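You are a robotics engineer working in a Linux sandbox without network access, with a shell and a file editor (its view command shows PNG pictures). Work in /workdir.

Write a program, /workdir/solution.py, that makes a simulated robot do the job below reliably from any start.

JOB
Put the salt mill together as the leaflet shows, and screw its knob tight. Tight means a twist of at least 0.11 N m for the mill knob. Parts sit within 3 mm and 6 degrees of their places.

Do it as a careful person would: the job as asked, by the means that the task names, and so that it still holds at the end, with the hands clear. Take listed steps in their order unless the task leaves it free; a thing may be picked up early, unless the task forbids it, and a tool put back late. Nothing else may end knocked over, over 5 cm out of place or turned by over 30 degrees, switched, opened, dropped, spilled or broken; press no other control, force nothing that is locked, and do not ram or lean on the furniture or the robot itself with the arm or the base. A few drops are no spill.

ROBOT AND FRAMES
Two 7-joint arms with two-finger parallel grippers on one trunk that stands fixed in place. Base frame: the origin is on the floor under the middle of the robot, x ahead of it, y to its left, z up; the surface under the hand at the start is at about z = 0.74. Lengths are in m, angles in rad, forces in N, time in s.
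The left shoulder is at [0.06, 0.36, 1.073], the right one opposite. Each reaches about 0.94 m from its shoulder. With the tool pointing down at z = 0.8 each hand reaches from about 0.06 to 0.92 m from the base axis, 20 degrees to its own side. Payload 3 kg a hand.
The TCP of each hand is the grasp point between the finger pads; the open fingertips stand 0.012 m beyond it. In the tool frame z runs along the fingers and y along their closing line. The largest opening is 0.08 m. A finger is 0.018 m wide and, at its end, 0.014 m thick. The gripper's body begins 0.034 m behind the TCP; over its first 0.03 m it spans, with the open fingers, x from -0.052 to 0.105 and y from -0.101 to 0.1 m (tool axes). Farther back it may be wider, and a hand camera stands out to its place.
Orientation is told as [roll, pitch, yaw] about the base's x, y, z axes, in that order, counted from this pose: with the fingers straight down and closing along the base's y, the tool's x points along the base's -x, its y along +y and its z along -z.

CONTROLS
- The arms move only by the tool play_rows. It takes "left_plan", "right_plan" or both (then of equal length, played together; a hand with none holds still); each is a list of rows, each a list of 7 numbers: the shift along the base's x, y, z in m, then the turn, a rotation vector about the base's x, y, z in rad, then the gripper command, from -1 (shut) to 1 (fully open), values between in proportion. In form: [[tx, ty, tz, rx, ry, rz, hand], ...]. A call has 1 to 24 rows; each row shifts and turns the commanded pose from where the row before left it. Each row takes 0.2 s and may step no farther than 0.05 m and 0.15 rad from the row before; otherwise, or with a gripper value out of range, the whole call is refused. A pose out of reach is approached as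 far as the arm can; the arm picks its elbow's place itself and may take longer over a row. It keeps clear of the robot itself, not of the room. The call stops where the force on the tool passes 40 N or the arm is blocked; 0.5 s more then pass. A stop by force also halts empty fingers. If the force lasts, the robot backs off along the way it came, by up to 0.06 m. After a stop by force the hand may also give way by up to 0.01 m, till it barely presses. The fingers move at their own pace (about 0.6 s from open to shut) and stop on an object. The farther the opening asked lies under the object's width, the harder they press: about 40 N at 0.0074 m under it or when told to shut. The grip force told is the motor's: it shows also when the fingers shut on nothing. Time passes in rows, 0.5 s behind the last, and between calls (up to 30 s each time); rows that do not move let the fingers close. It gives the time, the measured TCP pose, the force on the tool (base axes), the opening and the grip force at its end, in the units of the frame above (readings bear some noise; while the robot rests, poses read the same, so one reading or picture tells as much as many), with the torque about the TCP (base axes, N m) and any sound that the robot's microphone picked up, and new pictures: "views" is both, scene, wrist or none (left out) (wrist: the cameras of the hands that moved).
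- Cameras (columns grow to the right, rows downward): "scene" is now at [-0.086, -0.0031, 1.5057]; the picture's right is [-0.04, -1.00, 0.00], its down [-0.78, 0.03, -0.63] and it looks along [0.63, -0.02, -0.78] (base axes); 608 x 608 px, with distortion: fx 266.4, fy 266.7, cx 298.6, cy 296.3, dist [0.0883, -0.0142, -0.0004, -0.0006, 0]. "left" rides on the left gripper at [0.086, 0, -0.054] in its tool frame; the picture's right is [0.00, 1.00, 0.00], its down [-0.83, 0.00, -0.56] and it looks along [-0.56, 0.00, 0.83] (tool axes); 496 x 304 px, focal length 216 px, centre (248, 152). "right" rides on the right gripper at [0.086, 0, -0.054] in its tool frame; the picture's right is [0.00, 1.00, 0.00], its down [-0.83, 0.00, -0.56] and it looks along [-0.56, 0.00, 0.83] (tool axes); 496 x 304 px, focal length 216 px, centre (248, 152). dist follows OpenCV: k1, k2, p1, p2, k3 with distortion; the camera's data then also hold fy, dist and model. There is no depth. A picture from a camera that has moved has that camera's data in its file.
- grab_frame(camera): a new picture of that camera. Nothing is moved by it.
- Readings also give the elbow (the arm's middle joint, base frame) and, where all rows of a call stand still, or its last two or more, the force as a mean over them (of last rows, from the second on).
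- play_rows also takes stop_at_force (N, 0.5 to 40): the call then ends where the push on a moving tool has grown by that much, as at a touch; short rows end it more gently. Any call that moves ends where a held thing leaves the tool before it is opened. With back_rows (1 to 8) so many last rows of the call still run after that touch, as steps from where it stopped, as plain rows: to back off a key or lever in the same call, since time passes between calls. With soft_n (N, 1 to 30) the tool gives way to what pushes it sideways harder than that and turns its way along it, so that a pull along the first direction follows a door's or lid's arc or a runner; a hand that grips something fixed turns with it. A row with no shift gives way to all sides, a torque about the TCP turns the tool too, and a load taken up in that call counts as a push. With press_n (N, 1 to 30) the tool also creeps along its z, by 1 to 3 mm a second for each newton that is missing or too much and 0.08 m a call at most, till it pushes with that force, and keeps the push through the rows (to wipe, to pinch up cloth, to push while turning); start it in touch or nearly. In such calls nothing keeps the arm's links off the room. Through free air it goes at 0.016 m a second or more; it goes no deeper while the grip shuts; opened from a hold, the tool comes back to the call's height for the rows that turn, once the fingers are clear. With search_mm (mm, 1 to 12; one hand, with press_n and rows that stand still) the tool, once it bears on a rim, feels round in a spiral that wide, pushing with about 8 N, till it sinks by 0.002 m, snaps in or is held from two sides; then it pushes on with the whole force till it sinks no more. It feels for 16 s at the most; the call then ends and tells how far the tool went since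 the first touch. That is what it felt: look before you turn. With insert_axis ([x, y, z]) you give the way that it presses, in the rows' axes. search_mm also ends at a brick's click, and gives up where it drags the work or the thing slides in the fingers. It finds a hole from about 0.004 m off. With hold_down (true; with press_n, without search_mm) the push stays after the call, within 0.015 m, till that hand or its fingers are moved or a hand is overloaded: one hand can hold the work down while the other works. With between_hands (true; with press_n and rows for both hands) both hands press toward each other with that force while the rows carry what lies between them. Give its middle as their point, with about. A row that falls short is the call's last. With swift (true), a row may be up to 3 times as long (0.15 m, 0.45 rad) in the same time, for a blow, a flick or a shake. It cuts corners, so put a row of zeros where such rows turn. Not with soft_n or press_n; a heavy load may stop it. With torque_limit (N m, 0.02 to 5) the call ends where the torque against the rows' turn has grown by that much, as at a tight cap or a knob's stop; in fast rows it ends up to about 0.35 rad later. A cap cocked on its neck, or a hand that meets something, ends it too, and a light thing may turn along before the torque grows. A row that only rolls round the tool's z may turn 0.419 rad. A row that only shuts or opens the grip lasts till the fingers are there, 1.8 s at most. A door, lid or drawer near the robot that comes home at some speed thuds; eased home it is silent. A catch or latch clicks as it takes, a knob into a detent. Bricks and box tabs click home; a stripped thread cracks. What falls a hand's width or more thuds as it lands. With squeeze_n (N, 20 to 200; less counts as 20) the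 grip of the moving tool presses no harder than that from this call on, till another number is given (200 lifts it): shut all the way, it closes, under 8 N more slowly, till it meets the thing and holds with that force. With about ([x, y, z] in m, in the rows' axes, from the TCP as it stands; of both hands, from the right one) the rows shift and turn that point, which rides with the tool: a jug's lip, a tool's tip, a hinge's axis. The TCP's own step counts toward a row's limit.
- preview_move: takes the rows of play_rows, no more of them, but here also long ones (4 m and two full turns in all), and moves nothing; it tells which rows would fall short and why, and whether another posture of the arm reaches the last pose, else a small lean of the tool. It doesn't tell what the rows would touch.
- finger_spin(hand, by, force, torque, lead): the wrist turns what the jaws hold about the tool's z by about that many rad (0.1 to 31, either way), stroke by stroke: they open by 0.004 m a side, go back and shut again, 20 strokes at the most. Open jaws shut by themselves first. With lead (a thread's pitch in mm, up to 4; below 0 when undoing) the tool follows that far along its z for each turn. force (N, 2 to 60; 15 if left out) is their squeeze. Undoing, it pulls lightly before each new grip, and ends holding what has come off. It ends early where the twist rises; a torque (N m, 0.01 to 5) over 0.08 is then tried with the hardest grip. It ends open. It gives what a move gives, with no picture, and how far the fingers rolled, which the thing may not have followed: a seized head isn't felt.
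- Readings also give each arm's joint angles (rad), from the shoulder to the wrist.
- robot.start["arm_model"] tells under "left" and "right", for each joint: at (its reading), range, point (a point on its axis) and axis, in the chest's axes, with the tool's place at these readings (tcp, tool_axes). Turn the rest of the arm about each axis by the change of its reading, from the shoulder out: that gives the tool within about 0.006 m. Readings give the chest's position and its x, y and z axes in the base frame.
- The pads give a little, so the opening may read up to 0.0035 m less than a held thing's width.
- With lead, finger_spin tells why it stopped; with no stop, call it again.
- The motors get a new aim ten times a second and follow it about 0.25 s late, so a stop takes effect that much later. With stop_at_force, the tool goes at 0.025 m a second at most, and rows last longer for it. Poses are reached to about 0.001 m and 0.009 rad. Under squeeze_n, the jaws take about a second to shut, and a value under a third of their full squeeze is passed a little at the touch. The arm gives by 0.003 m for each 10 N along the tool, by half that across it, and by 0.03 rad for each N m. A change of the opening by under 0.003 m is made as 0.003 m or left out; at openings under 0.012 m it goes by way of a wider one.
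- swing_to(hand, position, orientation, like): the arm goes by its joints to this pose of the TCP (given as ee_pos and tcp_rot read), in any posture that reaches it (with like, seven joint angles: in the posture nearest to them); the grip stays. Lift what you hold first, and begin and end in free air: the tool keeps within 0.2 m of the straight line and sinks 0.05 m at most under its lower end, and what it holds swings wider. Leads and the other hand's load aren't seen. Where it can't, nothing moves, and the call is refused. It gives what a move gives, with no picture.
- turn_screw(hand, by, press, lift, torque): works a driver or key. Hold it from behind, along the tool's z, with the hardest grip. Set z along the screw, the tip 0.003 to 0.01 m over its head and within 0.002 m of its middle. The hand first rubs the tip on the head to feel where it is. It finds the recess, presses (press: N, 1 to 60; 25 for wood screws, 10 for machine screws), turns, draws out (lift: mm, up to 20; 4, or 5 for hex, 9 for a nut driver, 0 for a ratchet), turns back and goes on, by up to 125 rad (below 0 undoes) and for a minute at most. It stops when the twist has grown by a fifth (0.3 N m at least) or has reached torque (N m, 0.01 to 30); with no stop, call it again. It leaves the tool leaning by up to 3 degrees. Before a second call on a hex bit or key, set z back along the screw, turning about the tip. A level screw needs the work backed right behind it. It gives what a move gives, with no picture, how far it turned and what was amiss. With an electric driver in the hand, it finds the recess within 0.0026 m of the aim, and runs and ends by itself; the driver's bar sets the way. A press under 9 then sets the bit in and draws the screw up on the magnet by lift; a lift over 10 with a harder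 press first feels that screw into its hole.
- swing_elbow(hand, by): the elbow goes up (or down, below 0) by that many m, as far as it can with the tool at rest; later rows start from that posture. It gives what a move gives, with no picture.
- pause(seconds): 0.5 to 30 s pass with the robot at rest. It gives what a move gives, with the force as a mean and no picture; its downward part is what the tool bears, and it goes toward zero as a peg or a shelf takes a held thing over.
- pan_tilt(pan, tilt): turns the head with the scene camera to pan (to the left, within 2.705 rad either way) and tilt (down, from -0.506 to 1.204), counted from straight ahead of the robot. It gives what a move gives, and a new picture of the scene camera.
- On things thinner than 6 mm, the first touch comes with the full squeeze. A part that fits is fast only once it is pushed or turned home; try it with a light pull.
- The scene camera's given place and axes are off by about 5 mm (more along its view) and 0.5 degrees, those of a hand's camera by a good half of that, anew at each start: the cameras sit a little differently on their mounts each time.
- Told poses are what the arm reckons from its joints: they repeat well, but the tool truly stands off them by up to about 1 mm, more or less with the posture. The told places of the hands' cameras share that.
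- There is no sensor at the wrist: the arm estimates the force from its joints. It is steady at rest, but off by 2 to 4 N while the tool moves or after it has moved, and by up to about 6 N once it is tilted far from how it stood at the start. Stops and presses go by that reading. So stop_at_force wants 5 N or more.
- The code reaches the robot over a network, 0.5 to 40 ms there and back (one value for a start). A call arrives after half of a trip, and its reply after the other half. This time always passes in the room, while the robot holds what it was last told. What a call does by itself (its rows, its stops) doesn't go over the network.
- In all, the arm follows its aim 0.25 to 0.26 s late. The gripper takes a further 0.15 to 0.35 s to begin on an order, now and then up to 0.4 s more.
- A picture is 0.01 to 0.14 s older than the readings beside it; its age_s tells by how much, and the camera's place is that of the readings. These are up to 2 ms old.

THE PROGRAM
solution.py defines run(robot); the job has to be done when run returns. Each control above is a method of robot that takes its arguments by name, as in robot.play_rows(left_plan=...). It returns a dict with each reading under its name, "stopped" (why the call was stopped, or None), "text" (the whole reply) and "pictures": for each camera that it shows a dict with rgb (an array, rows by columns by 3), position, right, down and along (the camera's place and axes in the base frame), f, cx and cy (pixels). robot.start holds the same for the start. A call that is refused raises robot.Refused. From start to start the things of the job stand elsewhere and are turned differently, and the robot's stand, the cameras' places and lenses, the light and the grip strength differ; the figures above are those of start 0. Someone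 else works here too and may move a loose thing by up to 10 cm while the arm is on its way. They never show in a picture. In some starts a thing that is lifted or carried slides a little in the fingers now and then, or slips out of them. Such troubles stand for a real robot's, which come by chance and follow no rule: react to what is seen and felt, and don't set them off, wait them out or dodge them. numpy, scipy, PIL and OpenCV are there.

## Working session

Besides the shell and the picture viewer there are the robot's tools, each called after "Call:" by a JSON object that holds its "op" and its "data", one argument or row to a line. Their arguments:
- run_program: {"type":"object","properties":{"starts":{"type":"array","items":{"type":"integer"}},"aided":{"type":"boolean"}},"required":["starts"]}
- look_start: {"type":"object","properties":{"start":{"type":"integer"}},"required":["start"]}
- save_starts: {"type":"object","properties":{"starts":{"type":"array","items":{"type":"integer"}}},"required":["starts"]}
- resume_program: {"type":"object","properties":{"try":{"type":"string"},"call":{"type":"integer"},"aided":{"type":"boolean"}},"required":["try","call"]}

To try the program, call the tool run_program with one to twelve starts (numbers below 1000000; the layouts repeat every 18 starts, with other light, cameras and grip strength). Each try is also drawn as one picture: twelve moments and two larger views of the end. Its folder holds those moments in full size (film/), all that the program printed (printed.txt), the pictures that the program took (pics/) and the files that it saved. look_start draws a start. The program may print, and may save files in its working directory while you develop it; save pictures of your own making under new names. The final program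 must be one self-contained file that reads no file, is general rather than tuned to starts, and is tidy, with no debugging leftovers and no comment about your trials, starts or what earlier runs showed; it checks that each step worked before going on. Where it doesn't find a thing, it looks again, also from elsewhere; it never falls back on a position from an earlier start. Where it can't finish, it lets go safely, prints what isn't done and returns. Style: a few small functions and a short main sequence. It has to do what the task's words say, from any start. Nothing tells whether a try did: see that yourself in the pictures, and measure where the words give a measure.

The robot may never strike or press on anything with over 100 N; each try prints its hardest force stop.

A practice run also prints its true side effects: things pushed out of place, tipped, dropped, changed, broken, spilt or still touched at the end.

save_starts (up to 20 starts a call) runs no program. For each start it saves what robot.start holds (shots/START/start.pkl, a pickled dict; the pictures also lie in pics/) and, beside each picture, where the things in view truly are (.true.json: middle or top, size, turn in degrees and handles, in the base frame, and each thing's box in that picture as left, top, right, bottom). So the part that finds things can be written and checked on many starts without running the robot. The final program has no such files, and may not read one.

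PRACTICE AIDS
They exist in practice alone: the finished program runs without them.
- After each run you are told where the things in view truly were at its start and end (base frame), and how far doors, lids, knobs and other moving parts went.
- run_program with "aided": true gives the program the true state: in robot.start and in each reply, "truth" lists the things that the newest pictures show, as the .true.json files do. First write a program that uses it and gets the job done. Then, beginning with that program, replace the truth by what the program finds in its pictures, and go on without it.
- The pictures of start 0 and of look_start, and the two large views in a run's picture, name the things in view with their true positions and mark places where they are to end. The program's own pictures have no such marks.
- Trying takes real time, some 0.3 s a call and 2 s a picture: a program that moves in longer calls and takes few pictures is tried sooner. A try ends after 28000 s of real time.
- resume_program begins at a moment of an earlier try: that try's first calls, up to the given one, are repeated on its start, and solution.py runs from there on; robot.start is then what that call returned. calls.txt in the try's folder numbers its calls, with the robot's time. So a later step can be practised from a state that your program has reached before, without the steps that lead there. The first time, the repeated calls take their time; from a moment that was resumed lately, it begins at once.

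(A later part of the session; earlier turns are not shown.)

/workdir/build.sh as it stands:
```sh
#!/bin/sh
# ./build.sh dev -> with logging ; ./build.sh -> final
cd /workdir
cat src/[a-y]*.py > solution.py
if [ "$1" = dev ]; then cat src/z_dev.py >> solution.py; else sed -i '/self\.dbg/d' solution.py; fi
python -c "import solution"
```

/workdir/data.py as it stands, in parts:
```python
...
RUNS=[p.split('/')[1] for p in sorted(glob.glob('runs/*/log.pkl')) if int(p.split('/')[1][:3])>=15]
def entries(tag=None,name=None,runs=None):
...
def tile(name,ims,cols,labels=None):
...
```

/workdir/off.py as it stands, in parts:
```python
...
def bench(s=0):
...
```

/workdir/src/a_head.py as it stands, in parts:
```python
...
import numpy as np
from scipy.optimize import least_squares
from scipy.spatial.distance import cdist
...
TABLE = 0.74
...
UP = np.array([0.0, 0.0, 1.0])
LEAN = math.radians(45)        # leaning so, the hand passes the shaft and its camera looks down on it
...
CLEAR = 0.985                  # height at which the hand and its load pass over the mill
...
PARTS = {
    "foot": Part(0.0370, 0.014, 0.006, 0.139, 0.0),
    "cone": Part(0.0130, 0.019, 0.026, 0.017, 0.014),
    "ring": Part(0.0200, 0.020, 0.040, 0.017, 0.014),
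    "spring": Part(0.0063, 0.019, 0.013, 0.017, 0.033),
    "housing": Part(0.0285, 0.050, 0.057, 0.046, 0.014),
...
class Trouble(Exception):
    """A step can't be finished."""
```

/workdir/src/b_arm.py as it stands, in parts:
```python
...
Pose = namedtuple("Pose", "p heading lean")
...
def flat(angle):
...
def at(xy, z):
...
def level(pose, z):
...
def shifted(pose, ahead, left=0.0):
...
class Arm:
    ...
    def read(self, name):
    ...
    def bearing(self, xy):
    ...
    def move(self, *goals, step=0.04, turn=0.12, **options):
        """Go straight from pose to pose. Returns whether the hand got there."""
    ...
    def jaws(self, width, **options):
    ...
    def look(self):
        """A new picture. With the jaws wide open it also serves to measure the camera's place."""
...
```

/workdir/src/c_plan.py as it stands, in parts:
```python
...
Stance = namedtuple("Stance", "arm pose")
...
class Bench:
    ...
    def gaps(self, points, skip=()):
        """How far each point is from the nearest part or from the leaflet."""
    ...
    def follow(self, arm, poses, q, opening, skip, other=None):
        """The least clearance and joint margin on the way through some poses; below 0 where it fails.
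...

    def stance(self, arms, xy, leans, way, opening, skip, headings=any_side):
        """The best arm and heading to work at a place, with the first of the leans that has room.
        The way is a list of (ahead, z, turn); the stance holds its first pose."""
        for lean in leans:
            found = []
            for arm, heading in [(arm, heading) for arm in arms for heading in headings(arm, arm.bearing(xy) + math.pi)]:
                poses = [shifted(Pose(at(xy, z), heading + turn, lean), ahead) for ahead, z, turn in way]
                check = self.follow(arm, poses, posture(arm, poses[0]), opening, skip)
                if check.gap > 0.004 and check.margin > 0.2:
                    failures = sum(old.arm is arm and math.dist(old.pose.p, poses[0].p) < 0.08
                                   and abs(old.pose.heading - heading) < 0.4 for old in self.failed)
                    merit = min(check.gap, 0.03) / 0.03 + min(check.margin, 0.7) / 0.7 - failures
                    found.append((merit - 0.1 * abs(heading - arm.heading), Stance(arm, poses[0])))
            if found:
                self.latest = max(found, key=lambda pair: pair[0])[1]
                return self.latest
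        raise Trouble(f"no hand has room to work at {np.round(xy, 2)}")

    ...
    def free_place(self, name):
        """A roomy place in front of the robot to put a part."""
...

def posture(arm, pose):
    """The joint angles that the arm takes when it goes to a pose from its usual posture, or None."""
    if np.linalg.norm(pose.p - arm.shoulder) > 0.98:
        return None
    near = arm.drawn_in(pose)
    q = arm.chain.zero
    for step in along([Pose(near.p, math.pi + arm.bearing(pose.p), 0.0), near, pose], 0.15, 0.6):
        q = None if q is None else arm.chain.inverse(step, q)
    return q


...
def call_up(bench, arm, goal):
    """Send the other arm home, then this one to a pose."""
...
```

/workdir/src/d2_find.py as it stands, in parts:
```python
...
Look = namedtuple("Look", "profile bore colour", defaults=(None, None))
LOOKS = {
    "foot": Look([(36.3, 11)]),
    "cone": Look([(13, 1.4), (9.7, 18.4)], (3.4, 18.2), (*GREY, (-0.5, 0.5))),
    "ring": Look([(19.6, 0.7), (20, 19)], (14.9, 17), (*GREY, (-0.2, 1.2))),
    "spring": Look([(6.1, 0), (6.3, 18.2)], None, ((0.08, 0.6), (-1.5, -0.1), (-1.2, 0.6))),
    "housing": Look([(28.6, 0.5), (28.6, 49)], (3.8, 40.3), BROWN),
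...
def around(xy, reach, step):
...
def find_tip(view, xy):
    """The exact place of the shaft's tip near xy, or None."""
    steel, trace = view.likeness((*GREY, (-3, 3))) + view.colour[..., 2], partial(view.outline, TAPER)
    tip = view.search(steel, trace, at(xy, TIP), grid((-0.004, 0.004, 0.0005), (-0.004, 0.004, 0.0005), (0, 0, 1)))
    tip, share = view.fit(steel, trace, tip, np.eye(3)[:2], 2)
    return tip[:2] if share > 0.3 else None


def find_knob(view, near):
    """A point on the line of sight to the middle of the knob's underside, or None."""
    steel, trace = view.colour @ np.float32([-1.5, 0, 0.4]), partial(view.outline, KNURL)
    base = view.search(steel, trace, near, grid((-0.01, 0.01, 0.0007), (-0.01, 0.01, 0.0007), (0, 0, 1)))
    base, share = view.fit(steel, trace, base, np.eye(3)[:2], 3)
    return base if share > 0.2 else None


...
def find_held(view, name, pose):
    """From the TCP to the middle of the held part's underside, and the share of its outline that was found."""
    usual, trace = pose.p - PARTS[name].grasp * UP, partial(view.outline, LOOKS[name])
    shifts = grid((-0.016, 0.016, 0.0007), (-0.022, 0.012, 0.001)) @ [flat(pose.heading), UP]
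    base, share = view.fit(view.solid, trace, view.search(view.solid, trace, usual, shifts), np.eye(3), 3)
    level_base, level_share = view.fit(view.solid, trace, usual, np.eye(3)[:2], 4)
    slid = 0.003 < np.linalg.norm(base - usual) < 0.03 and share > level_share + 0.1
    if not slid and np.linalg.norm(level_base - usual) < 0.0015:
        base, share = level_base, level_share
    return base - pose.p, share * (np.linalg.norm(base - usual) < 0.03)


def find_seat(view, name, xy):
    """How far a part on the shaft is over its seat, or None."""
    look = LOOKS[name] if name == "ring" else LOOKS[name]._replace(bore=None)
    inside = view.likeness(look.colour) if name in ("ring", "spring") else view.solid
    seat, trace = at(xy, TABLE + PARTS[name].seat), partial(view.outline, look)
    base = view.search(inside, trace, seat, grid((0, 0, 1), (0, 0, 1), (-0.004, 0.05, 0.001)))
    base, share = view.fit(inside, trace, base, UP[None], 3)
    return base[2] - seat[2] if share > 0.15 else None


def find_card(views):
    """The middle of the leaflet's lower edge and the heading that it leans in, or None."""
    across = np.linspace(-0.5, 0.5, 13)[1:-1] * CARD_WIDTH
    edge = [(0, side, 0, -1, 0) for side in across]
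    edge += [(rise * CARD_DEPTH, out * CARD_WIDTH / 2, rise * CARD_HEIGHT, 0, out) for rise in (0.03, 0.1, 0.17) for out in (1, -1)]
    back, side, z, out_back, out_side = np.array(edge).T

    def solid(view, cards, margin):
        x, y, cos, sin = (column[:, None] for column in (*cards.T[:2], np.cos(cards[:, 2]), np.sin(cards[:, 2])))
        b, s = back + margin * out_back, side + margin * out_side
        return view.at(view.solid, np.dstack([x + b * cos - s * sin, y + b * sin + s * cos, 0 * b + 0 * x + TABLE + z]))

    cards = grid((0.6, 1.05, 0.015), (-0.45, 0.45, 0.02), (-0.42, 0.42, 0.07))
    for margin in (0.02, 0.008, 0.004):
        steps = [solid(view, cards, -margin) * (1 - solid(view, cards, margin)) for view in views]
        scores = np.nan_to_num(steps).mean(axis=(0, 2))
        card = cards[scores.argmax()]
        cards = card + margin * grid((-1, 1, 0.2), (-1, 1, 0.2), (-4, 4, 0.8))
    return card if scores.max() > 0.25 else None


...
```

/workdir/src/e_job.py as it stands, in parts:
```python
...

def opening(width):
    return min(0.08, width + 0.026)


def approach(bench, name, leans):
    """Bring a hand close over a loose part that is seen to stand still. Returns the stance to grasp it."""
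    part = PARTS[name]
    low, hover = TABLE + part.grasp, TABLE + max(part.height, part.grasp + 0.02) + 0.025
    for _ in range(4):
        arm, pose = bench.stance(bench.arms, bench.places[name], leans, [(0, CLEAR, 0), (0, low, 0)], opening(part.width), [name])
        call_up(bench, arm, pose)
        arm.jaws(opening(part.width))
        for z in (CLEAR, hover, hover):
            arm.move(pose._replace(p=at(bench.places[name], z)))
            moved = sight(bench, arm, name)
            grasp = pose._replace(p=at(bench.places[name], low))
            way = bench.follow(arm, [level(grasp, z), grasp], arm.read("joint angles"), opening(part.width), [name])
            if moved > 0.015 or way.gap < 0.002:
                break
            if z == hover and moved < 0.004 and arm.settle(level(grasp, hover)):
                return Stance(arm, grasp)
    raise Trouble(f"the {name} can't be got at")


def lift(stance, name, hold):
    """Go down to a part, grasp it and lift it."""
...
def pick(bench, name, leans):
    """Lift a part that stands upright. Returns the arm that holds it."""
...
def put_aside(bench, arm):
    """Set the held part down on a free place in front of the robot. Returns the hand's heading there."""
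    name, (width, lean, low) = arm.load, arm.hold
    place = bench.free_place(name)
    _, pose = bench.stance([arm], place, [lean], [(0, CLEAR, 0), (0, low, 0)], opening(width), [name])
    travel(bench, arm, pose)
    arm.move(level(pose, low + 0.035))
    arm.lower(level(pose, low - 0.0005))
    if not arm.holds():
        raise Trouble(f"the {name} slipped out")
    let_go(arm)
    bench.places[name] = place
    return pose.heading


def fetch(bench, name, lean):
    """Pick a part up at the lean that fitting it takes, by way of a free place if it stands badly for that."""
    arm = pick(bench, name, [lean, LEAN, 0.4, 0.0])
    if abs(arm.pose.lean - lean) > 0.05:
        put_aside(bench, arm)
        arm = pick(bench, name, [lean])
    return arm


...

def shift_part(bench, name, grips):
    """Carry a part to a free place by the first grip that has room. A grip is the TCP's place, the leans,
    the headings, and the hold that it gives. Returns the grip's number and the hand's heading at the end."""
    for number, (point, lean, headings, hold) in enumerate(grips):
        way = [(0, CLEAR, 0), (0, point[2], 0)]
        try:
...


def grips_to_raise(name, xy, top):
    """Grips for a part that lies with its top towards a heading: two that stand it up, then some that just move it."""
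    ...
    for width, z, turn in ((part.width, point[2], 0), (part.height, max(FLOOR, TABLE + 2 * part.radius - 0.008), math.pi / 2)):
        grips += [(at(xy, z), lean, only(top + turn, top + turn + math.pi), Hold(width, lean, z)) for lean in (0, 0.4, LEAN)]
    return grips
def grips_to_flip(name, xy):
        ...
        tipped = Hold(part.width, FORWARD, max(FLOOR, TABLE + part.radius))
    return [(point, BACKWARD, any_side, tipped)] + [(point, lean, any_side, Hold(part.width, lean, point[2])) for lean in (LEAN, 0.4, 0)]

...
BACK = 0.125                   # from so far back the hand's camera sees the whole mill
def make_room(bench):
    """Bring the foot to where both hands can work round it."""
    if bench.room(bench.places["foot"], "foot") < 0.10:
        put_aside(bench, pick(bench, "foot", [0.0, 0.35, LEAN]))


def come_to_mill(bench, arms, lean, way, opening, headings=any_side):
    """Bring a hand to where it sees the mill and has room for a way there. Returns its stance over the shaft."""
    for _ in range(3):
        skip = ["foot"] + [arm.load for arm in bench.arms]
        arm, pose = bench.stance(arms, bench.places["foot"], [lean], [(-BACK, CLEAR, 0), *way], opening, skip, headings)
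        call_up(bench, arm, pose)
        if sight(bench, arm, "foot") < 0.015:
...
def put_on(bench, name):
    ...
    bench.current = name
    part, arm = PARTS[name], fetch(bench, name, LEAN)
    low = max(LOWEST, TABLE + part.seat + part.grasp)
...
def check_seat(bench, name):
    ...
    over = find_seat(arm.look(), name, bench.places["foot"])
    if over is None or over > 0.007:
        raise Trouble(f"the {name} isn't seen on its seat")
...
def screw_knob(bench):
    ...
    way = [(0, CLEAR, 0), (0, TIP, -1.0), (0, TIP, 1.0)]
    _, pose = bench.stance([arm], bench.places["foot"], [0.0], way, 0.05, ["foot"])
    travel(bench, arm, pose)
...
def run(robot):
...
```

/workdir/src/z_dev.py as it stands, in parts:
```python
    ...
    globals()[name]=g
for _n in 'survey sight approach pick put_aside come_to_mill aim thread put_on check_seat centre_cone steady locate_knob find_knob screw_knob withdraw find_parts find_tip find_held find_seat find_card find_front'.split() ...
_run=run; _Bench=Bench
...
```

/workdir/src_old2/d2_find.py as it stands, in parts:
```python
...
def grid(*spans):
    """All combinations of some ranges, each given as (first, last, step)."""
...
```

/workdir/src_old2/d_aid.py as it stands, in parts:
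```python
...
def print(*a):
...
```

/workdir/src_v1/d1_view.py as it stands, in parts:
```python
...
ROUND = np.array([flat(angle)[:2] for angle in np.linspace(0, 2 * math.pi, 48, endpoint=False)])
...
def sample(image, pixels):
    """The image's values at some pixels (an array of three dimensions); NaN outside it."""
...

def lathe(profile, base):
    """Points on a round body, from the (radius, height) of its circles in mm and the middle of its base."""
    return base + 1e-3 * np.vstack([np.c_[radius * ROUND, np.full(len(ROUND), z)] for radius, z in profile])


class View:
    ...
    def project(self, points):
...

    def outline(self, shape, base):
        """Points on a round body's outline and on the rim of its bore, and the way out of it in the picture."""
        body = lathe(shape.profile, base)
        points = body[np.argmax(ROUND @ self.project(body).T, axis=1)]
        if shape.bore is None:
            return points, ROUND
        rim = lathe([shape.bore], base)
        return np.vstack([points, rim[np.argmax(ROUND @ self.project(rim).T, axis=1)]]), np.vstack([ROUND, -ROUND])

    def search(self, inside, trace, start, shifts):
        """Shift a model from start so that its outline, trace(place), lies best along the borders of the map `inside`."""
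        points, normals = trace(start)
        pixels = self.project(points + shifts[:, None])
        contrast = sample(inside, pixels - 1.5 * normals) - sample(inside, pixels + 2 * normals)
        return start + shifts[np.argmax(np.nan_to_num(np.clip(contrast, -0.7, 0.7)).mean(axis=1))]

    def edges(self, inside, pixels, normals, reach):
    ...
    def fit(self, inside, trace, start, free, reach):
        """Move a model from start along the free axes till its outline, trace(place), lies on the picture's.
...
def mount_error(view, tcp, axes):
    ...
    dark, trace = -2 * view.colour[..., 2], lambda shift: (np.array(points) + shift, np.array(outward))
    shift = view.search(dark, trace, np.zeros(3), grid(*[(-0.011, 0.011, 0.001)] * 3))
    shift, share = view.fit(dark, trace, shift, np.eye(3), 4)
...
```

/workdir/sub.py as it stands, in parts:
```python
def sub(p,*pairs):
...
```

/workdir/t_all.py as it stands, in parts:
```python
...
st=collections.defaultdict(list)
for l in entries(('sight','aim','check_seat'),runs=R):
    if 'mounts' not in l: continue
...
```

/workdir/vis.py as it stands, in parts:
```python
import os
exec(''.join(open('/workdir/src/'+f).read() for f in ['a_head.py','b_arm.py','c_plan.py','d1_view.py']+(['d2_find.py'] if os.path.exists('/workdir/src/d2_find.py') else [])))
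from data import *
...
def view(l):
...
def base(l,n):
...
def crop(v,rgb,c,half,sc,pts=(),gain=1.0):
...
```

```bash
cd /workdir && grep -h "find_seat" runs/0{18,19,25,31}*/notes.txt | awk '{print $4,$6}' | sort | awk '{a[$1]=a[$1]" "$2*1000} END{for(k in a)print k,a[k]}'
python - <<'E'
from sub import sub
sub('src/d1_view.py',
('''def lathe(profile, base):
    """Points on a round body, from the (radius, height) of its circles in mm and the middle of its base."""
    return base + 1e-3 * np.vstack([np.c_[radius * ROUND, np.full(len(ROUND), z)] for radius, z in profile])
''','''def lathe(profile, axis):
    """Points on a round body, from the (radius, height) of its circles in mm and the way its top points."""
    across = np.linalg.svd(axis[None])[2][1:]
    return 1e-3 * np.vstack([radius * ROUND @ across + z * axis for radius, z in profile])
'''),
('''    def outline(self, shape, base):
        """Points on a round body's outline and on the rim of its bore, and the way out of it in the picture."""
        body = lathe(shape.profile, base)
        points = body[np.argmax(ROUND @ self.project(body).T, axis=1)]
        if shape.bore is None:
            return points, ROUND
        rim = lathe([shape.bore], base)
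        return np.vstack([points, rim[np.argmax(ROUND @ self.project(rim).T, axis=1)]]), np.vstack([ROUND, -ROUND])

    def search(self, inside, trace, start, shifts):
        """Shift a model from start so that its outline, trace(place), lies best along the borders of the map `inside`."""
        points, normals = trace(start)
        pixels = self.project(points + shifts[:, None])
        contrast = sample(inside, pixels - 1.5 * normals) - sample(inside, pixels + 2 * normals)
        return start + shifts[np.argmax(np.nan_to_num(np.clip(contrast, -0.7, 0.7)).mean(axis=1))]
''','''    def hull(self, body):
        """Evenly spaced points on the outline of a convex body, and the way out of it in the picture."""
        ways = np.vstack([ROUND, ROUND[:1]])
        corners = body[np.argmax(ways @ self.project(body).T, axis=1)]
        length = np.r_[0, np.cumsum(np.linalg.norm(np.diff(self.project(corners), axis=0), axis=1) + 1e-3)]
        even = interp1d(length, np.c_[corners, ways], axis=0)(np.linspace(0, length[-1], len(ROUND), endpoint=False))
        return even[:, :3], even[:, 3:]

    def outline(self, look, base, axis=UP):
        """The hull of a round body with the middle of its underside at base, and the rim of its bore."""
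        points, normals = self.hull(base + lathe(look.profile, axis))
        if look.bore is None:
            return points, normals
        rim, outward = self.hull(base + lathe([look.bore], axis))
        return np.vstack([points, rim]), np.vstack([normals, -outward])

    def search(self, inside, trace, start, shifts):
        """Shift a model from start so that its outline, trace(place), lies best on the borders of the map `inside`.
        Returns the place and how well it does, up to 1."""
        points, normals = trace(start)
        pixels = self.project(points + shifts[:, None])
        contrast = sample(inside, pixels - 1.5 * normals) - sample(inside, pixels + 2 * normals)
        scores = np.nan_to_num(np.clip(contrast / 0.7, -1, 1)).mean(axis=1)
        return start + shifts[scores.argmax()], scores.max()
'''),
('    shift = view.search(','    shift, _ = view.search('))
sub('src/a_head.py',('from scipy.optimize','from scipy.interpolate import interp1d\nfrom scipy.optimize'))
sub('src/d2_find.py',('    tip = view.search(','    tip, _ = view.search('),('    base = view.search(steel','    base, _ = view.search(steel'),
('    base, share = view.fit(view.solid, trace, view.search(view.solid, trace, usual, shifts), np.eye(3), 3)',
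 '    base, _ = view.search(view.solid, trace, usual, shifts)\n    base, share = view.fit(view.solid, trace, base, np.eye(3), 3)'),
('    base = view.search(inside','    base, _ = view.search(inside'))
E
python t_all.py;  python - <<'E'
from sub import sub
sub('src/d2_find.py',('Look([(13, 1.4), (9.7, 18.4)]','Look([(13, 0.8), (12.7, 7), (8.2, 18.6)]'))
E
python t_all.py | cut -c1-30
```

```text
barrel  -1.1 -1.4 -1.6 -1.6 -1.9 -2.4 -2.7 -3.6 -4 -4.4 -4.7 -6.1 0 0.7
plate  -0.1 -0.3 -0.6 -0.8 -1 -1.9 -2.1 -2.2 0.3 0.4 0.7 0.9 1.3 2
ring  -0.1 -0.1 -0.4 -1 0.5 0.8 0.8 1.1 1.4 2.1 2.1 3 3.5 3.9 4.1
spring  -0.2 -1 -1.1 -1.2 -2.1 0.8 1.1 1.2 2.1 2.1 2.4 3.8 4.2 6.1 6.8
head  0 -0.1 -0.3 -0.4 -0.7 -1.6 -1.8 -1.9 -2.2 0.8 0.9 1.3 1.8 2.2
housing  -0.6 -0.7 -0.7 -0.7 -1.1 -1.5 -1.6 -1.8 0 0 0.3 0.6 0.8 0.9
refine cone 1.20/2.18 ring 0.75/1.91 spri 0.54/2.22 hous 0.63/2.10 barr 0.85/1.70 plat 0.91/2.09 head 0.55/2.03 knob 0.60/1.65
tip cone 1.07/2.99 ring 0.81/1.89 spri 0.90/2.89 hous 1.13/2.37 barr 1.23/2.06 plat 1.04/3.59(1nan) head 0.82/2.86 knob 1.96/2.25
heldxy cone 0.57/1.67 ring 0.63/1.93 spri 0.47/0.99 hous 0.52/1.27 barr 0.64/1.98 plat 0.62/1.64 head 0.49/1.36 knob 1.96/2.07
heldz cone 0.25/3.41 ring 0.35/1.70 spri 0.40/1.30 hous 0.40/1.30 barr 0.30/1.00 plat 0.20/1.00 head 0.20/0.80 knob 2.67/3.00
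share cone -0.64/-0.54 ring -0.55/-0.34 spri -0.55/-0.44 hous -0.69/-0.66 barr -0.59/-0.48 plat -0.67/-0.49 head -0.67/-0.34 knob -0.60/-0.60
seat ring 2.21/5.20 spri 1.73/7.54 hous 1.20/3.11 barr 2.04/7.68 plat 1.72/3.25 head 1.50/5.15
refine cone 1.11/2.25 ring 0.7
tip cone 1.07/2.99 ring 0.81/1
heldxy cone 0.61/1.60 ring 0.6
heldz cone 0.25/3.07 ring 0.35
share cone -0.67/-0.58 ring -0
seat ring 2.21/5.20 spri 1.73/
```

```bash
cd /workdir && python - <<'E'
s=open('src/d1_view.py').read()
a=s.index('    def hull('); b=s.index('    def search(')
s=s[:a]+'''    def hull(self, body):
        """The points of a body that lie farthest out in the picture, for each way in ROUND."""
        return body[np.argmax(ROUND @ self.project(body).T, axis=1)]

    def outline(self, look, base):
        """Points on an upright body's outline and on the rim of its bore, and the way out of it in the picture."""
        points = self.hull(base + lathe(look.profile))
        if look.bore is None:
            return points, ROUND
        return np.vstack([points, self.hull(base + lathe([look.bore]))]), np.vstack([ROUND, -ROUND])

    def silhouette(self, body, place):
        """Evenly spaced points on the outline of a convex body at a place, and the way out of it in the picture."""
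        corners = np.c_[self.hull(body + place), ROUND][[*range(len(ROUND)), 0]]
        length = np.cumsum(np.r_[0, np.linalg.norm(np.diff(self.project(corners[:, :3]), axis=0), axis=1) + 1e-3])
        even = interp1d(length, corners, axis=0)(np.linspace(0, length[-1], len(ROUND), endpoint=False))
        return even[:, :3], even[:, 3:]

'''+s[b:]
s=s.replace('def lathe(profile, axis):','def lathe(profile, axis=UP):')
open('src/d1_view.py','w').write(s)
E
python t_all.py; cat > t_abs.py <<'E'
from vis import *
import collections
R=[r for r in RUNS if r[:3] in ('018','019','025','031')]
N=list(PARTS); st=collections.defaultdict(list)
for l in entries(('check_seat','sight'),runs=R):
    n=l['name']
    if l['tag']=='sight': continue
    v=view(l); xy=np.array(l['truth']['foot']['centre'][:2])
    for key,m in (('here',n),('absent',N[N.index(n)+1])):
        if m=='knob': continue
        e=find_seat(v,m,xy); d=v.dbg; st[m,key].append(f"{np.mean(d[2]*(abs(d[3])<1.2)):.2f}"+('' if e is None else f"@{1e3*e:.0f}"))
    l.pop('v')
for k in sorted(st): print(k,' '.join(st[k]))
E
python t_abs.py
```

```text
refine cone 0.99/2.04 ring 0.72/1.93 spri 0.47/2.19 hous 0.62/2.07 barr 0.79/1.71 plat 0.93/2.08 head 0.59/1.97 knob 0.61/1.72
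tip cone 0.97/2.01 ring 0.80/1.75 spri 0.82/3.46 hous 1.04/5.23 barr 1.00/2.23 plat 0.99/4.79 head 0.68/2.60 knob 1.72/2.02
heldxy cone 0.63/1.63 ring 0.65/1.89 spri 0.48/1.00 hous 0.50/1.29 barr 0.74/2.08 plat 0.63/1.65 head 0.48/1.37 knob 0.96/1.04
heldz cone 0.25/2.64 ring 0.35/1.70 spri 0.40/3.33 hous 0.40/1.30 barr 0.30/1.00 plat 0.20/1.00 head 0.20/0.80 knob 0.60/0.80
share cone -0.69/-0.56 ring -0.55/-0.42 spri -0.68/-0.58 hous -0.69/-0.65 barr -0.57/-0.47 plat -0.68/-0.53 head -0.65/-0.38 knob -0.40/-0.37
seat ring 2.23/4.93 spri 2.09/7.71 hous 1.31/2.94 barr 2.06/7.61 plat 1.59/3.14 head 1.51/5.29
('barrel', 'absent') 0.04 0.00 0.00 0.00 0.00 0.00 0.04 0.00 0.00 0.00 0.00 0.00 0.00 0.00
('barrel', 'here') 0.35@-8 0.50@-2 0.50@-0 0.35@-2 0.44@-1 0.37@-4 0.43@-2 0.50@-3 0.43@-6 0.34@-1 0.37@1 0.27@-4 0.40@-5 0.47@2
('head', 'absent') 0.14 0.60@-21 0.13 0.51@-17 0.52@-18 0.21@0 0.62@-20 0.16@-8 0.59@-20 0.53@-20 0.12 0.22@-1 0.61@-22 0.11
('head', 'here') 0.85@-3 0.61@-1 0.75@-2 0.73@2 0.58@0 0.62@1 0.78@-2 0.68@-1 0.40@-3 0.74@0 0.80@3 0.54@0 0.66@-1 0.62@5
('housing', 'absent') 0.00 0.00 0.00 0.00 0.00 0.00 0.02 0.52@-39 0.00 0.02 0.49@-36 0.04 0.00 0.00 0.00
('housing', 'here') 0.58@1 0.60@-2 0.58@-1 0.58@1 0.56@0 0.33@1 0.58@-2 0.57@-1 0.59@-3 0.58@-0 0.58@2 0.27@0 0.59@-2 0.58@3
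('plate', 'absent') 0.08 0.09 0.04 0.10 0.10 0.11 0.04 0.04 0.09 0.09 0.25@-11 0.10 0.11 0.10
('plate', 'here') 0.74@2 0.72@-2 0.71@-2 0.76@2 0.67@1 0.67@3 0.68@-1 0.69@-1 0.67@-2 0.55@-0 0.70@1 0.45@3 0.71@-3 0.73@1
('ring', 'here') 0.40@4 0.30@1 0.56@-0 0.41@3 0.62@1 0.48@5 0.56@3 0.51@-1 0.62@-1 0.58@2 0.46@2 0.51@3 0.51@3 0.59@-2 0.54@3
('spring', 'absent') 0.00 0.00 0.00 0.00 0.00 0.00 0.00 0.00 0.00 0.00 0.00 0.00 0.00 0.00 0.00
('spring', 'here') 0.34@5 0.51@-1 0.46@-1 0.41@3 0.64@2 0.54@7 0.60@-0 0.59@-1 0.54@-2 0.21@1 0.56@-2 0.46@2 0.43@8 0.56@1 0.57@4
```

```bash
cd /workdir && python - <<'E'
from sub import sub
s=open('src/c_plan.py').read()
a=s.index('    def stance('); b=s.index('def posture(')
s=s[:a]+'''    def stance(self, arms, xy, lean, way, opening, skip, headings=any_side):
        """The best arm and heading to work at a place, or None.
        The way is a list of (ahead, z, turn); the stance holds its first pose."""
        found = []
        for arm in arms:
            for heading in headings(arm, arm.bearing(xy) + math.pi):
                poses = [shifted(Pose(at(xy, z), heading + turn, lean), ahead) for ahead, z, turn in way]
                check = self.follow(arm, poses, posture(arm, poses[0]), opening, skip)
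                if check.gap > 0.004 and check.margin > 0.2:
                    failures = sum(old.arm is arm and math.dist(old.pose.p, poses[0].p) < 0.08
                                   and abs(old.pose.heading - heading) < 0.4 for old in self.failed)
                    merit = min(check.gap, 0.03) / 0.03 + min(check.margin, 0.7) / 0.7 - failures
                    found.append((merit - 0.1 * abs(heading - arm.heading), Stance(arm, poses[0])))
        return max(found, key=lambda pair: pair[0])[1] if found else None

    def take(self, stances):
        """Take the first stance that exists."""
        self.latest = next(filter(None, stances), None)
        if self.latest is None:
            raise Trouble("no hand has room to work")
        return self.latest

    def room(self, places, name):
        """For each place on the table, how far it is from the things other than a part."""
        return self.gaps(np.c_[places, np.full(len(places), TABLE)], [name])

    def workroom(self, places, name):
        """The room to work on a part: none near the table's edge, nor for the foot where an arm reaches badly."""
        room = self.room(places, name) * (places[:, 0] > self.front + 0.1)
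        if name == "foot":
            return room * (cdist(places, [arm.shoulder[:2] for arm in self.arms]).max(axis=1) < 0.68)
        return np.minimum(room, np.linalg.norm(places - self.places["foot"], axis=1) - 0.08)

    def free_places(self, arm):
        """Roomy places in front of the robot for what an arm carries, the best first."""
        places = grid((0.36, 0.66, 0.02), (-0.33, 0.33, 0.03))
        best = (0.47, 0) if arm.load == "foot" else (0.54, 0.18 * arm.sign)
        merits = np.minimum(self.workroom(places, arm.load), 0.13) - 0.2 * np.linalg.norm(places - best, axis=1)
        return places[np.argsort(-merits)[:30:2]]


'''+s[b:]
open('src/c_plan.py','w').write(s)

s=open('src/e_job.py').read()
a=s.index('def shift_part('); b=s.index('def grips_to_raise(')
s=s[:a]+'''def examine(bench, name):
    """Look down on a part from close by. Returns the way its top points."""
    part = PARTS[name]
    hover = TABLE + max(part.height, 2 * part.radius) + 0.035
    for _ in range(4):
        xy = bench.places[name]
        arm, pose = bench.take(bench.stance(bench.arms, xy, lean, down_to(hover), 0.08, [name]) for lean in LEANS)
        call_up(bench, arm, pose)
        arm.jaws(0.08)
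        arm.move(level(pose, hover))
        near = around(xy, 0.04, 0.0013)
        bench.places[name], axis = find_lie(arm.look(), name, xy, near[bench.room(near, name) > 0.003])
        if math.dist(bench.places[name], xy) < 0.01:
            return axis
    raise Trouble(f"the {name} doesn't lie still")


def shift_part(bench, name, grips):
    """Carry a part to a free place by the first grip that has room. A grip is the TCP's place, the lean,
    the headings, and the hold that it gives. Returns the grip's number and the hand's heading at the end."""
    stances = [bench.stance(bench.arms, point[:2], lean, down_to(point[2]), opening(hold.width), [name], headings)
               for point, lean, headings, hold in grips]
    arm, pose = stance = bench.take(stances)
    number = [other is stance for other in stances].index(True)
    point, _, _, hold = grips[number]
    call_up(bench, arm, pose)
    arm.jaws(opening(hold.width))
    arm.move(level(pose, point[2] + 0.05))
    lift(Stance(arm, pose._replace(p=point)), name, hold)
    return number, put_aside(bench, arm)


'''+s[b:]
open('src/e_job.py','w').write(s)
sub('src/e_job.py',
('''def opening(width):
    return min(0.08, width + 0.026)
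''','''LEANS = LEAN, 0.4, 0.0


def opening(width):
    return min(0.08, width + 0.026)


def down_to(z):
    return [(0, CLEAR, 0), (0, z, 0)]
'''),
('''        arm, pose = bench.stance(bench.arms, bench.places[name], leans, [(0, CLEAR, 0), (0, low, 0)], opening(part.width), [name])
''','''        arm, pose = bench.take(bench.stance(bench.arms, bench.places[name], lean, down_to(low), gape, [name])
                               for lean in leans)
'''),
('''    part = PARTS[name]
    low, hover =''','''    part, gape = PARTS[name], opening(PARTS[name].width)
    low, hover ='''),
('arm.jaws(opening(part.width))\n        for z','arm.jaws(gape)\n        for z'),
('arm.read("joint angles"), opening(part.width), [name])','arm.read("joint angles"), gape, [name])'),
('''    place = bench.free_place(name)
    _, pose = bench.stance([arm], place, [lean], [(0, CLEAR, 0), (0, low, 0)], opening(width), [name])
''','''    _, pose = bench.take(bench.stance([arm], place, lean, down_to(low), opening(width), [name])
                         for place in bench.free_places(arm))
'''),
('bench.places[name] = place\n','bench.places[name] = pose.p[:2]\n'),
('''def fetch(bench, name, lean):
    """Pick a part up at the lean that fitting it takes, by way of a free place if it stands badly for that."""
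    arm = pick(bench, name, [lean, LEAN, 0.4, 0.0])
    if abs(arm.pose.lean - lean) > 0.05:
        put_aside(bench, arm)
        arm = pick(bench, name, [lean])
''','''def fetch(bench, name):
    """Pick a part up at the lean that fitting it takes, by way of a free place if it stands badly for that."""
    arm = pick(bench, name, LEANS)
    if arm.hold.lean != LEAN:
        put_aside(bench, arm)
        arm = pick(bench, name, [LEAN])
'''),
('fetch(bench, name, LEAN)','fetch(bench, name)'),
('''    if bench.room(bench.places["foot"], "foot") < 0.10:
        put_aside(bench, pick(bench, "foot", [0.0, 0.35, LEAN]))''','''    if bench.workroom(bench.places["foot"][None], "foot") < 0.10:
        put_aside(bench, pick(bench, "foot", LEANS[::-1]))'''),
('''        arm, pose = bench.stance(arms, bench.places["foot"], [lean], [(-BACK, CLEAR, 0), *way], opening, skip, headings)
''','''        arm, pose = bench.take([bench.stance(arms, bench.places["foot"], lean, way, gape, skip, headings)])
'''),
('''way, opening, headings=any_side):
    """Bring a hand to where it sees the mill and has room for a way there. Returns its stance over the shaft."""
    for _ in range(3):
        skip = ["foot"] + [arm.load for arm in bench.arms]
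''','''way, gape, headings=any_side):
    """Bring a hand to where it sees the mill and has room for a way there. Returns its stance over the shaft."""
    way, skip = [(-BACK, CLEAR, 0), *way], ["foot"] + [arm.load for arm in bench.arms]
    for _ in range(3):
'''),
('''bench.stance([arm], bench.places["foot"], [0.0], way, 0.05, ["foot"])''','''bench.take([bench.stance([arm], bench.places["foot"], 0.0, way, 0.05, ["foot"])])'''),
('''    if over is None or over > 0.007:''','''    if over is None or abs(over) > 0.009:'''),
('for lean in (0, 0.4, LEAN)]','for lean in LEANS[::-1]]'),('for lean in (LEAN, 0.4, 0)]','for lean in LEANS]'))
sub('src/d2_find.py',('if name in ("ring", "spring") else','if name in ("ring", "spring", "head") else'),
('''def find_card(''','''def find_lie(view, name, xy, places):
    """Which of some places near xy a part rests on, and the way its top points, going by its silhouette."""
    part, profile = PARTS[name], WHOLE_KNOB if name == "knob" else LOOKS[name].profile
    shifts, results = np.c_[places - xy, np.zeros(len(places))], []
    for axis in [UP, -UP] + [flat(angle) for angle in np.radians(range(0, 360, 10)) if part.height > part.radius - 0.002]:
        body = lathe(profile, axis) - part.height / 2 * axis
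        middle, score = view.search(view.solid, partial(view.silhouette, body), at(xy, TABLE - body[:, 2].min()), shifts)
        results.append((score, middle[:2], axis))
    score, xy, axis = max(results, key=lambda result: result[0])
    view.dbg = results
    if score < 0.3:
        raise Trouble(f"the {name} isn't where it was")
    return xy, axis


def find_card('''),
('''KNURL =''','''WHOLE_KNOB = [(6.5, 0), (13, 4), (13, 12.8), (5, 16.5)]
KNURL ='''))
sub('src/z_dev.py',("steady locate_knob","steady examine find_lie locate_knob"))
E
sed -i 's/self\\.dbg/\\.dbg/' build.sh; cat build.sh | grep dbg
cat > t_lie.py <<'E'
from vis import *
import sys,time
for l in entries(runs=[r for r in RUNS if r[:3] in sys.argv[1:]]):
    if l['tag'].startswith(('lying','inv','odd','exam')) and l['tcp'][2]<.9:
        n=l['name']; t=l['truth'][n]; c=np.array(t['centre'][:2])
        if math.dist(c,l['tcp'][:2])>.04: continue
        v=view(l); t0=time.time()
        try: xy,ax=find_lie(v,n,c+[.005,.004],around(c,.03,.0013))
        except Trouble: print('none'); continue
        R=v.dbg; ly=max(R[2:] or R,key=lambda r:r[0]); opp=[r for r in R if r[2]@ly[2]<-.99][0]
        print(l['id'],n,l['tag'],t['tilt'],t['yaw'],'->',round(1e3*math.dist(xy,c),1),'dir',round(math.degrees(math.atan2(ax[1],ax[0]))) if abs(ax[2])<.5 else ax[2],'up %.2f inv %.2f lying %.2f opp %.2f'%(R[0][0],R[1][0],ly[0],opp[0]),round(time.time()-t0,1))
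E
python t_lie.py 033; python t_abs.py | grep head
```

```text
if [ "$1" = dev ]; then cat src/z_dev.py >> solution.py; else sed -i '/\.dbg/d' solution.py; fi
033_3:5 cone lying 7.313 113 -17.0 -> 0.1 dir -1.0 up 0.64 inv 0.80 lying 0.63 opp 0.46 0.2
033_3:8 ring odd 0.000 90 74.0 -> 0.1 dir -10 up 0.30 inv 0.29 lying 0.68 opp 0.65 0.3
033_3:11 ring odd 0.000 90 74.0 -> 0.1 dir -10 up 0.31 inv 0.27 lying 0.61 opp 0.61 0.3
033_3:14 spring lying 5.793 90 63.0 -> 0.1 dir 150 up 0.70 inv 0.73 lying 1.00 opp 0.99 0.3
033_3:17 knob lying 3.665 180 -165.0 -> 1.4 dir -1.0 up 0.98 inv 0.98 lying 0.63 opp 0.56 0.3
033_3:20 housing lying 8.569 90 -139.0 -> 0.1 dir 130 up 0.36 inv 0.36 lying 0.80 opp 0.80 0.3
033_3:23 barrel lying 8.533 90 -140.0 -> 1.2 dir 130 up 0.33 inv 0.35 lying 1.00 opp 1.00 0.3
033_3:36 cone lying 7.313 113 -17.0 -> 2.0 dir -1.0 up 0.54 inv 0.74 lying 0.61 opp 0.50 0.3
033_3:39 cone inverted 0.000 165 -76.0 -> 23.4 dir -1.0 up 0.71 inv 0.81 lying 0.64 opp 0.50 0.3
033_9:5 cone lying 3.755 90 43.0 -> 0.1 dir -140 up 0.62 inv 0.70 lying 0.89 opp 0.59 0.3
033_9:8 ring lying 5.640 90 54.0 -> 0.1 dir -40 up 0.30 inv 0.29 lying 0.78 opp 0.78 0.3
033_9:11 spring lying 8.271 90 19.0 -> 1.4 dir 110 up 0.76 inv 0.76 lying 0.95 opp 0.85 0.3
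033_9:14 knob lying 9.233 90 81.0 -> 1.2 dir -20 up 0.43 inv 0.44 lying 0.76 opp 0.71 0.3
033_9:17 housing lying 8.267 90 -156.0 -> 1.8 dir 110 up 0.38 inv 0.38 lying 0.70 opp 0.68 0.3
033_9:20 barrel lying 4.050 90 141.0 -> 0.1 dir 50 up 0.33 inv 0.33 lying 0.97 opp 0.95 0.3
033_9:33 cone lying 3.755 90 43.0 -> 1.2 dir -1.0 up 0.67 inv 0.69 lying 0.68 opp 0.43 0.3
033_9:36 cone odd 0.000 90 43.0 -> 1.7 dir -1.0 up 0.65 inv 0.68 lying 0.67 opp 0.42 0.3
033_9:39 cone lying 3.755 90 43.0 -> 1.7 dir -1.0 up 0.65 inv 0.69 lying 0.67 opp 0.42 0.3
033_9:42 cone inverted 0.000 180 0.0 -> 0.1 dir -1.0 up 0.50 inv 0.97 lying 0.60 opp 0.55 0.3
033_9:45 ring lying 5.640 90 54.0 -> 0.1 dir -40 up 0.30 inv 0.30 lying 0.83 opp 0.82 0.3
033_9:48 ring odd 0.000 90 54.0 -> 0.1 dir -40 up 0.31 inv 0.31 lying 0.79 opp 0.77 0.3
033_9:51 ring lying 5.640 90 54.0 -> 0.1 dir -40 up 0.29 inv 0.30 lying 0.77 opp 0.77 0.3
033_9:54 ring odd 0.000 90 54.0 -> 0.1 dir -40 up 0.31 inv 0.30 lying 0.79 opp 0.79 0.3
033_9:57 knob lying 9.233 90 83.0 -> 0.1 dir 180 up 0.43 inv 0.43 lying 0.67 opp 0.66 0.3
('head', 'absent') 0.01 0.12 0.05 0.01 0.02 0.00 0.01 0.05 0.01 0.00 0.00 0.00 0.00 0.00
('head', 'here') 0.83@-5 0.72@-2 0.67@-2 0.80@1 0.59@0 0.73@1 0.81@-3 0.65@-1 0.59@-3 0.64@-0 0.81@3 0.75@-0 0.83@-3 0.75@5
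```

```bash
cd /workdir && cat > t_ov.py <<'E'
from vis import *
ims=[];lab=[]
for r,i,tilt in (('033_start3',5,113),('033_start3',36,113),('033_start9',5,90),('033_start9',33,90),('033_start9',14,90),('033_start9',57,90),('033_start9',8,90),('033_start9',17,90)):
    l=run(r)[i]; n=l['name']; v=view(l); c=np.array(l['truth'][n]['centre'][:2]); part=PARTS[n]
    prof=WHOLE_KNOB if n=='knob' else LOOKS[n].profile; res=[]
    for a in np.radians(np.arange(0,360,5)):
        ax=flat(a)*math.sin(math.radians(tilt))+UP*math.cos(math.radians(tilt))
        body=lathe(prof,ax)-part.height/2*ax; tr=partial(v.silhouette,body)
        p,s=v.search(v.solid,tr,at(c,TABLE-body[:,2].min()),grid((-.005,.005,.001),(-.005,.005,.001),(0,0,1)))
        if s>.4:
            p,sh=v.fit(v.solid,tr,p,np.eye(3)[:2],3); res.append((sh,s,a,v.dbg,p))
    sh,s,a,d,p=max(res,key=lambda x:x[0]); half=1.6*216*part.radius/np.linalg.norm(p-v.position)
    ims.append(crop(v,l['pic']['rgb'],v.project(p),half,160/half,[(d[0],(255,0,0)),(d[1],(0,255,255))],1.2)); lab.append(f'{n} {math.degrees(a):.0f} share {sh:.2f} s {s:.2f}')
tile('/tmp/a.png',ims,4,lab)
E
python t_ov.py 2>/dev/null
```

```text
(no output)
```

View /tmp/a.png

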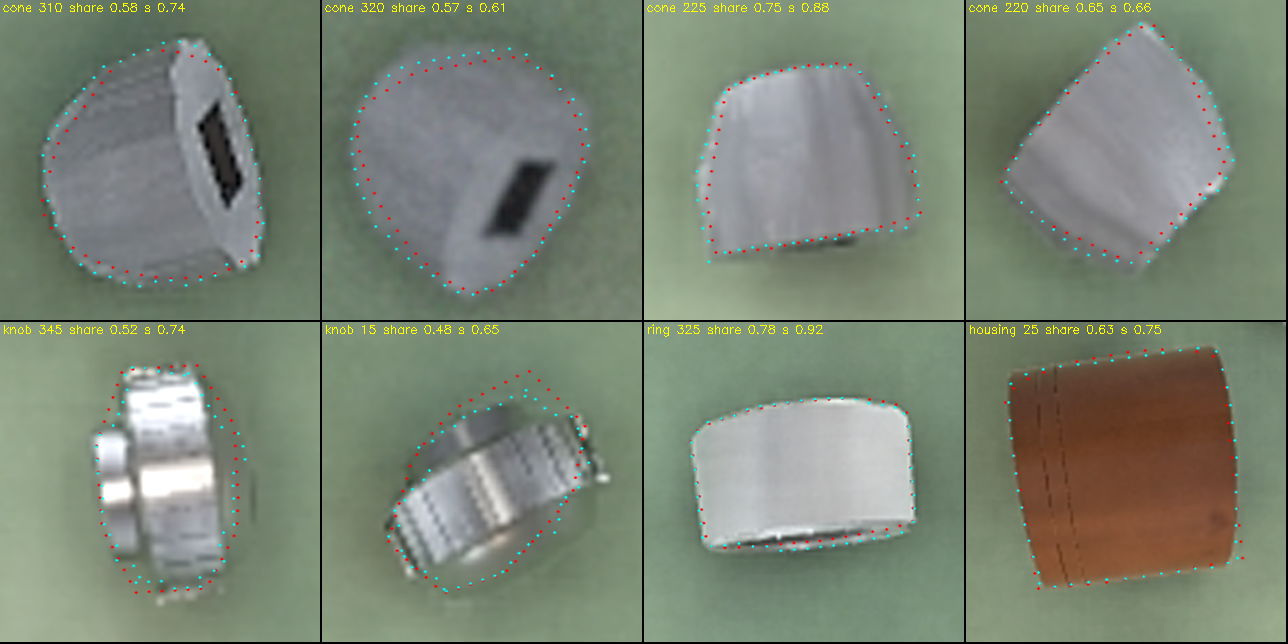

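```bash
cd /workdir && cat > t_cal.py <<'E'
from vis import *
def best(v,prof,h,c,tilt,dirs):
    res=[]
    for a in np.radians(dirs):
        ax=flat(a)*math.sin(math.radians(tilt))+UP*math.cos(math.radians(tilt))
        body=lathe(prof,ax)-h/2*ax; tr=partial(v.silhouette,body)
        p,s=v.search(v.solid,tr,at(c,TABLE-body[:,2].min()),grid((-.004,.004,.0005),(-.004,.004,.0005),(0,0,1)))
        res.append((s,math.degrees(a)))
    return max(res)
def ev(n,prof,cases):
    return [best(view(run(r)[i]),prof,PARTS[n].height,np.array(run(r)[i]['truth'][n]['centre'][:2]),t,np.arange(d-15,d+16,3) if 0<t<180 else [0]) for r,i,t,d in cases]
cone=(('033_start3',5,113,312),('033_start3',36,113,315),('033_start9',5,90,222),('033_start9',33,90,222),('033_start9',42,180,0))
for prof in [[(13,.5),(13,z),(r,18.7)] for z in (7,9,11) for r in (8.2,9,9.8)]:
    e=ev('cone',prof,cone); print(prof,[round(x[0],2) for x in e],round(np.mean([x[0] for x in e]),3))
for nm,dirs in (('right',(171,173)),('wrong',(351,353))):
  for prof in ([(7,0),(13,4),(13,12.5)],[(7,0),(12,4),(12,12.5)],[(7,0),(12,4),(12,12.5),(3,14)]):
    print(nm,prof,ev('knob',prof,(('033_start9',14,90,dirs[0]),('033_start9',57,90,dirs[1]))))
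for prof in ([(28.6,.5),(28.6,49)],[(28.3,0),(28.3,50)],[(27.8,0),(27.8,50)]):
    print(prof,ev('housing',prof,(('033_start9',17,90,114),('033_start9',17,90,24),('033_start3',20,90,131),('033_start3',20,90,41))))
E
python t_cal.py 2>&1 | sed 's/np.float[0-9]*//g'
```

```text
[(13, 0.5), (13, 7), (8.2, 18.7)] [(0.85), (0.69), (0.99), (0.83), (1.0)] 0.873
[(13, 0.5), (13, 7), (9, 18.7)] [(0.91), (0.8), (1.0), (0.93), (1.0)] 0.928
[(13, 0.5), (13, 7), (9.8, 18.7)] [(0.91), (0.86), (1.0), (0.98), (1.0)] 0.951
[(13, 0.5), (13, 9), (8.2, 18.7)] [(0.92), (0.75), (1.0), (0.94), (1.0)] 0.921
[(13, 0.5), (13, 9), (9, 18.7)] [(0.95), (0.84), (1.0), (0.98), (1.0)] 0.956
[(13, 0.5), (13, 9), (9.8, 18.7)] [(0.93), (0.9), (1.0), (0.99), (1.0)] 0.964
[(13, 0.5), (13, 11), (8.2, 18.7)] [(0.91), (0.83), (1.0), (0.98), (1.0)] 0.943
[(13, 0.5), (13, 11), (9, 18.7)] [(0.92), (0.9), (1.0), (0.99), (1.0)] 0.961
[(13, 0.5), (13, 11), (9.8, 18.7)] [(0.93), (0.91), (1.0), (0.99), (1.0)] 0.965
right [(7, 0), (13, 4), (13, 12.5)] [((0.7264569), 171.0), ((0.7057325), 179.0)]
right [(7, 0), (12, 4), (12, 12.5)] [((0.74572855), 171.0), ((0.69892186), 179.0)]
right [(7, 0), (12, 4), (12, 12.5), (3, 14)] [((0.79393387), 171.0), ((0.7707138), 179.0)]
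wrong [(7, 0), (13, 4), (13, 12.5)] [((0.60416776), 345.0), ((0.68184525), 365.0)]
wrong [(7, 0), (12, 4), (12, 12.5)] [((0.5998481), 351.0), ((0.67936105), 356.0)]
wrong [(7, 0), (12, 4), (12, 12.5), (3, 14)] [((0.6748969), 342.0), ((0.6721291), 365.0)]
[(28.6, 0.5), (28.6, 49)] [((0.87138206), 114.00000000000001), ((0.81868005), 24.000000000000004), ((0.88461703), 131.0), ((0.8010154), 41.0)]
[(28.3, 0), (28.3, 50)] [((1.0), 114.00000000000001), ((0.76215476), 24.000000000000004), ((1.0), 131.0), ((0.793308), 41.0)]
[(27.8, 0), (27.8, 50)] [((0.96908516), 114.00000000000001), ((0.69824743), 24.000000000000004), ((0.9244382), 131.0), ((0.7755513), 41.0)]
```

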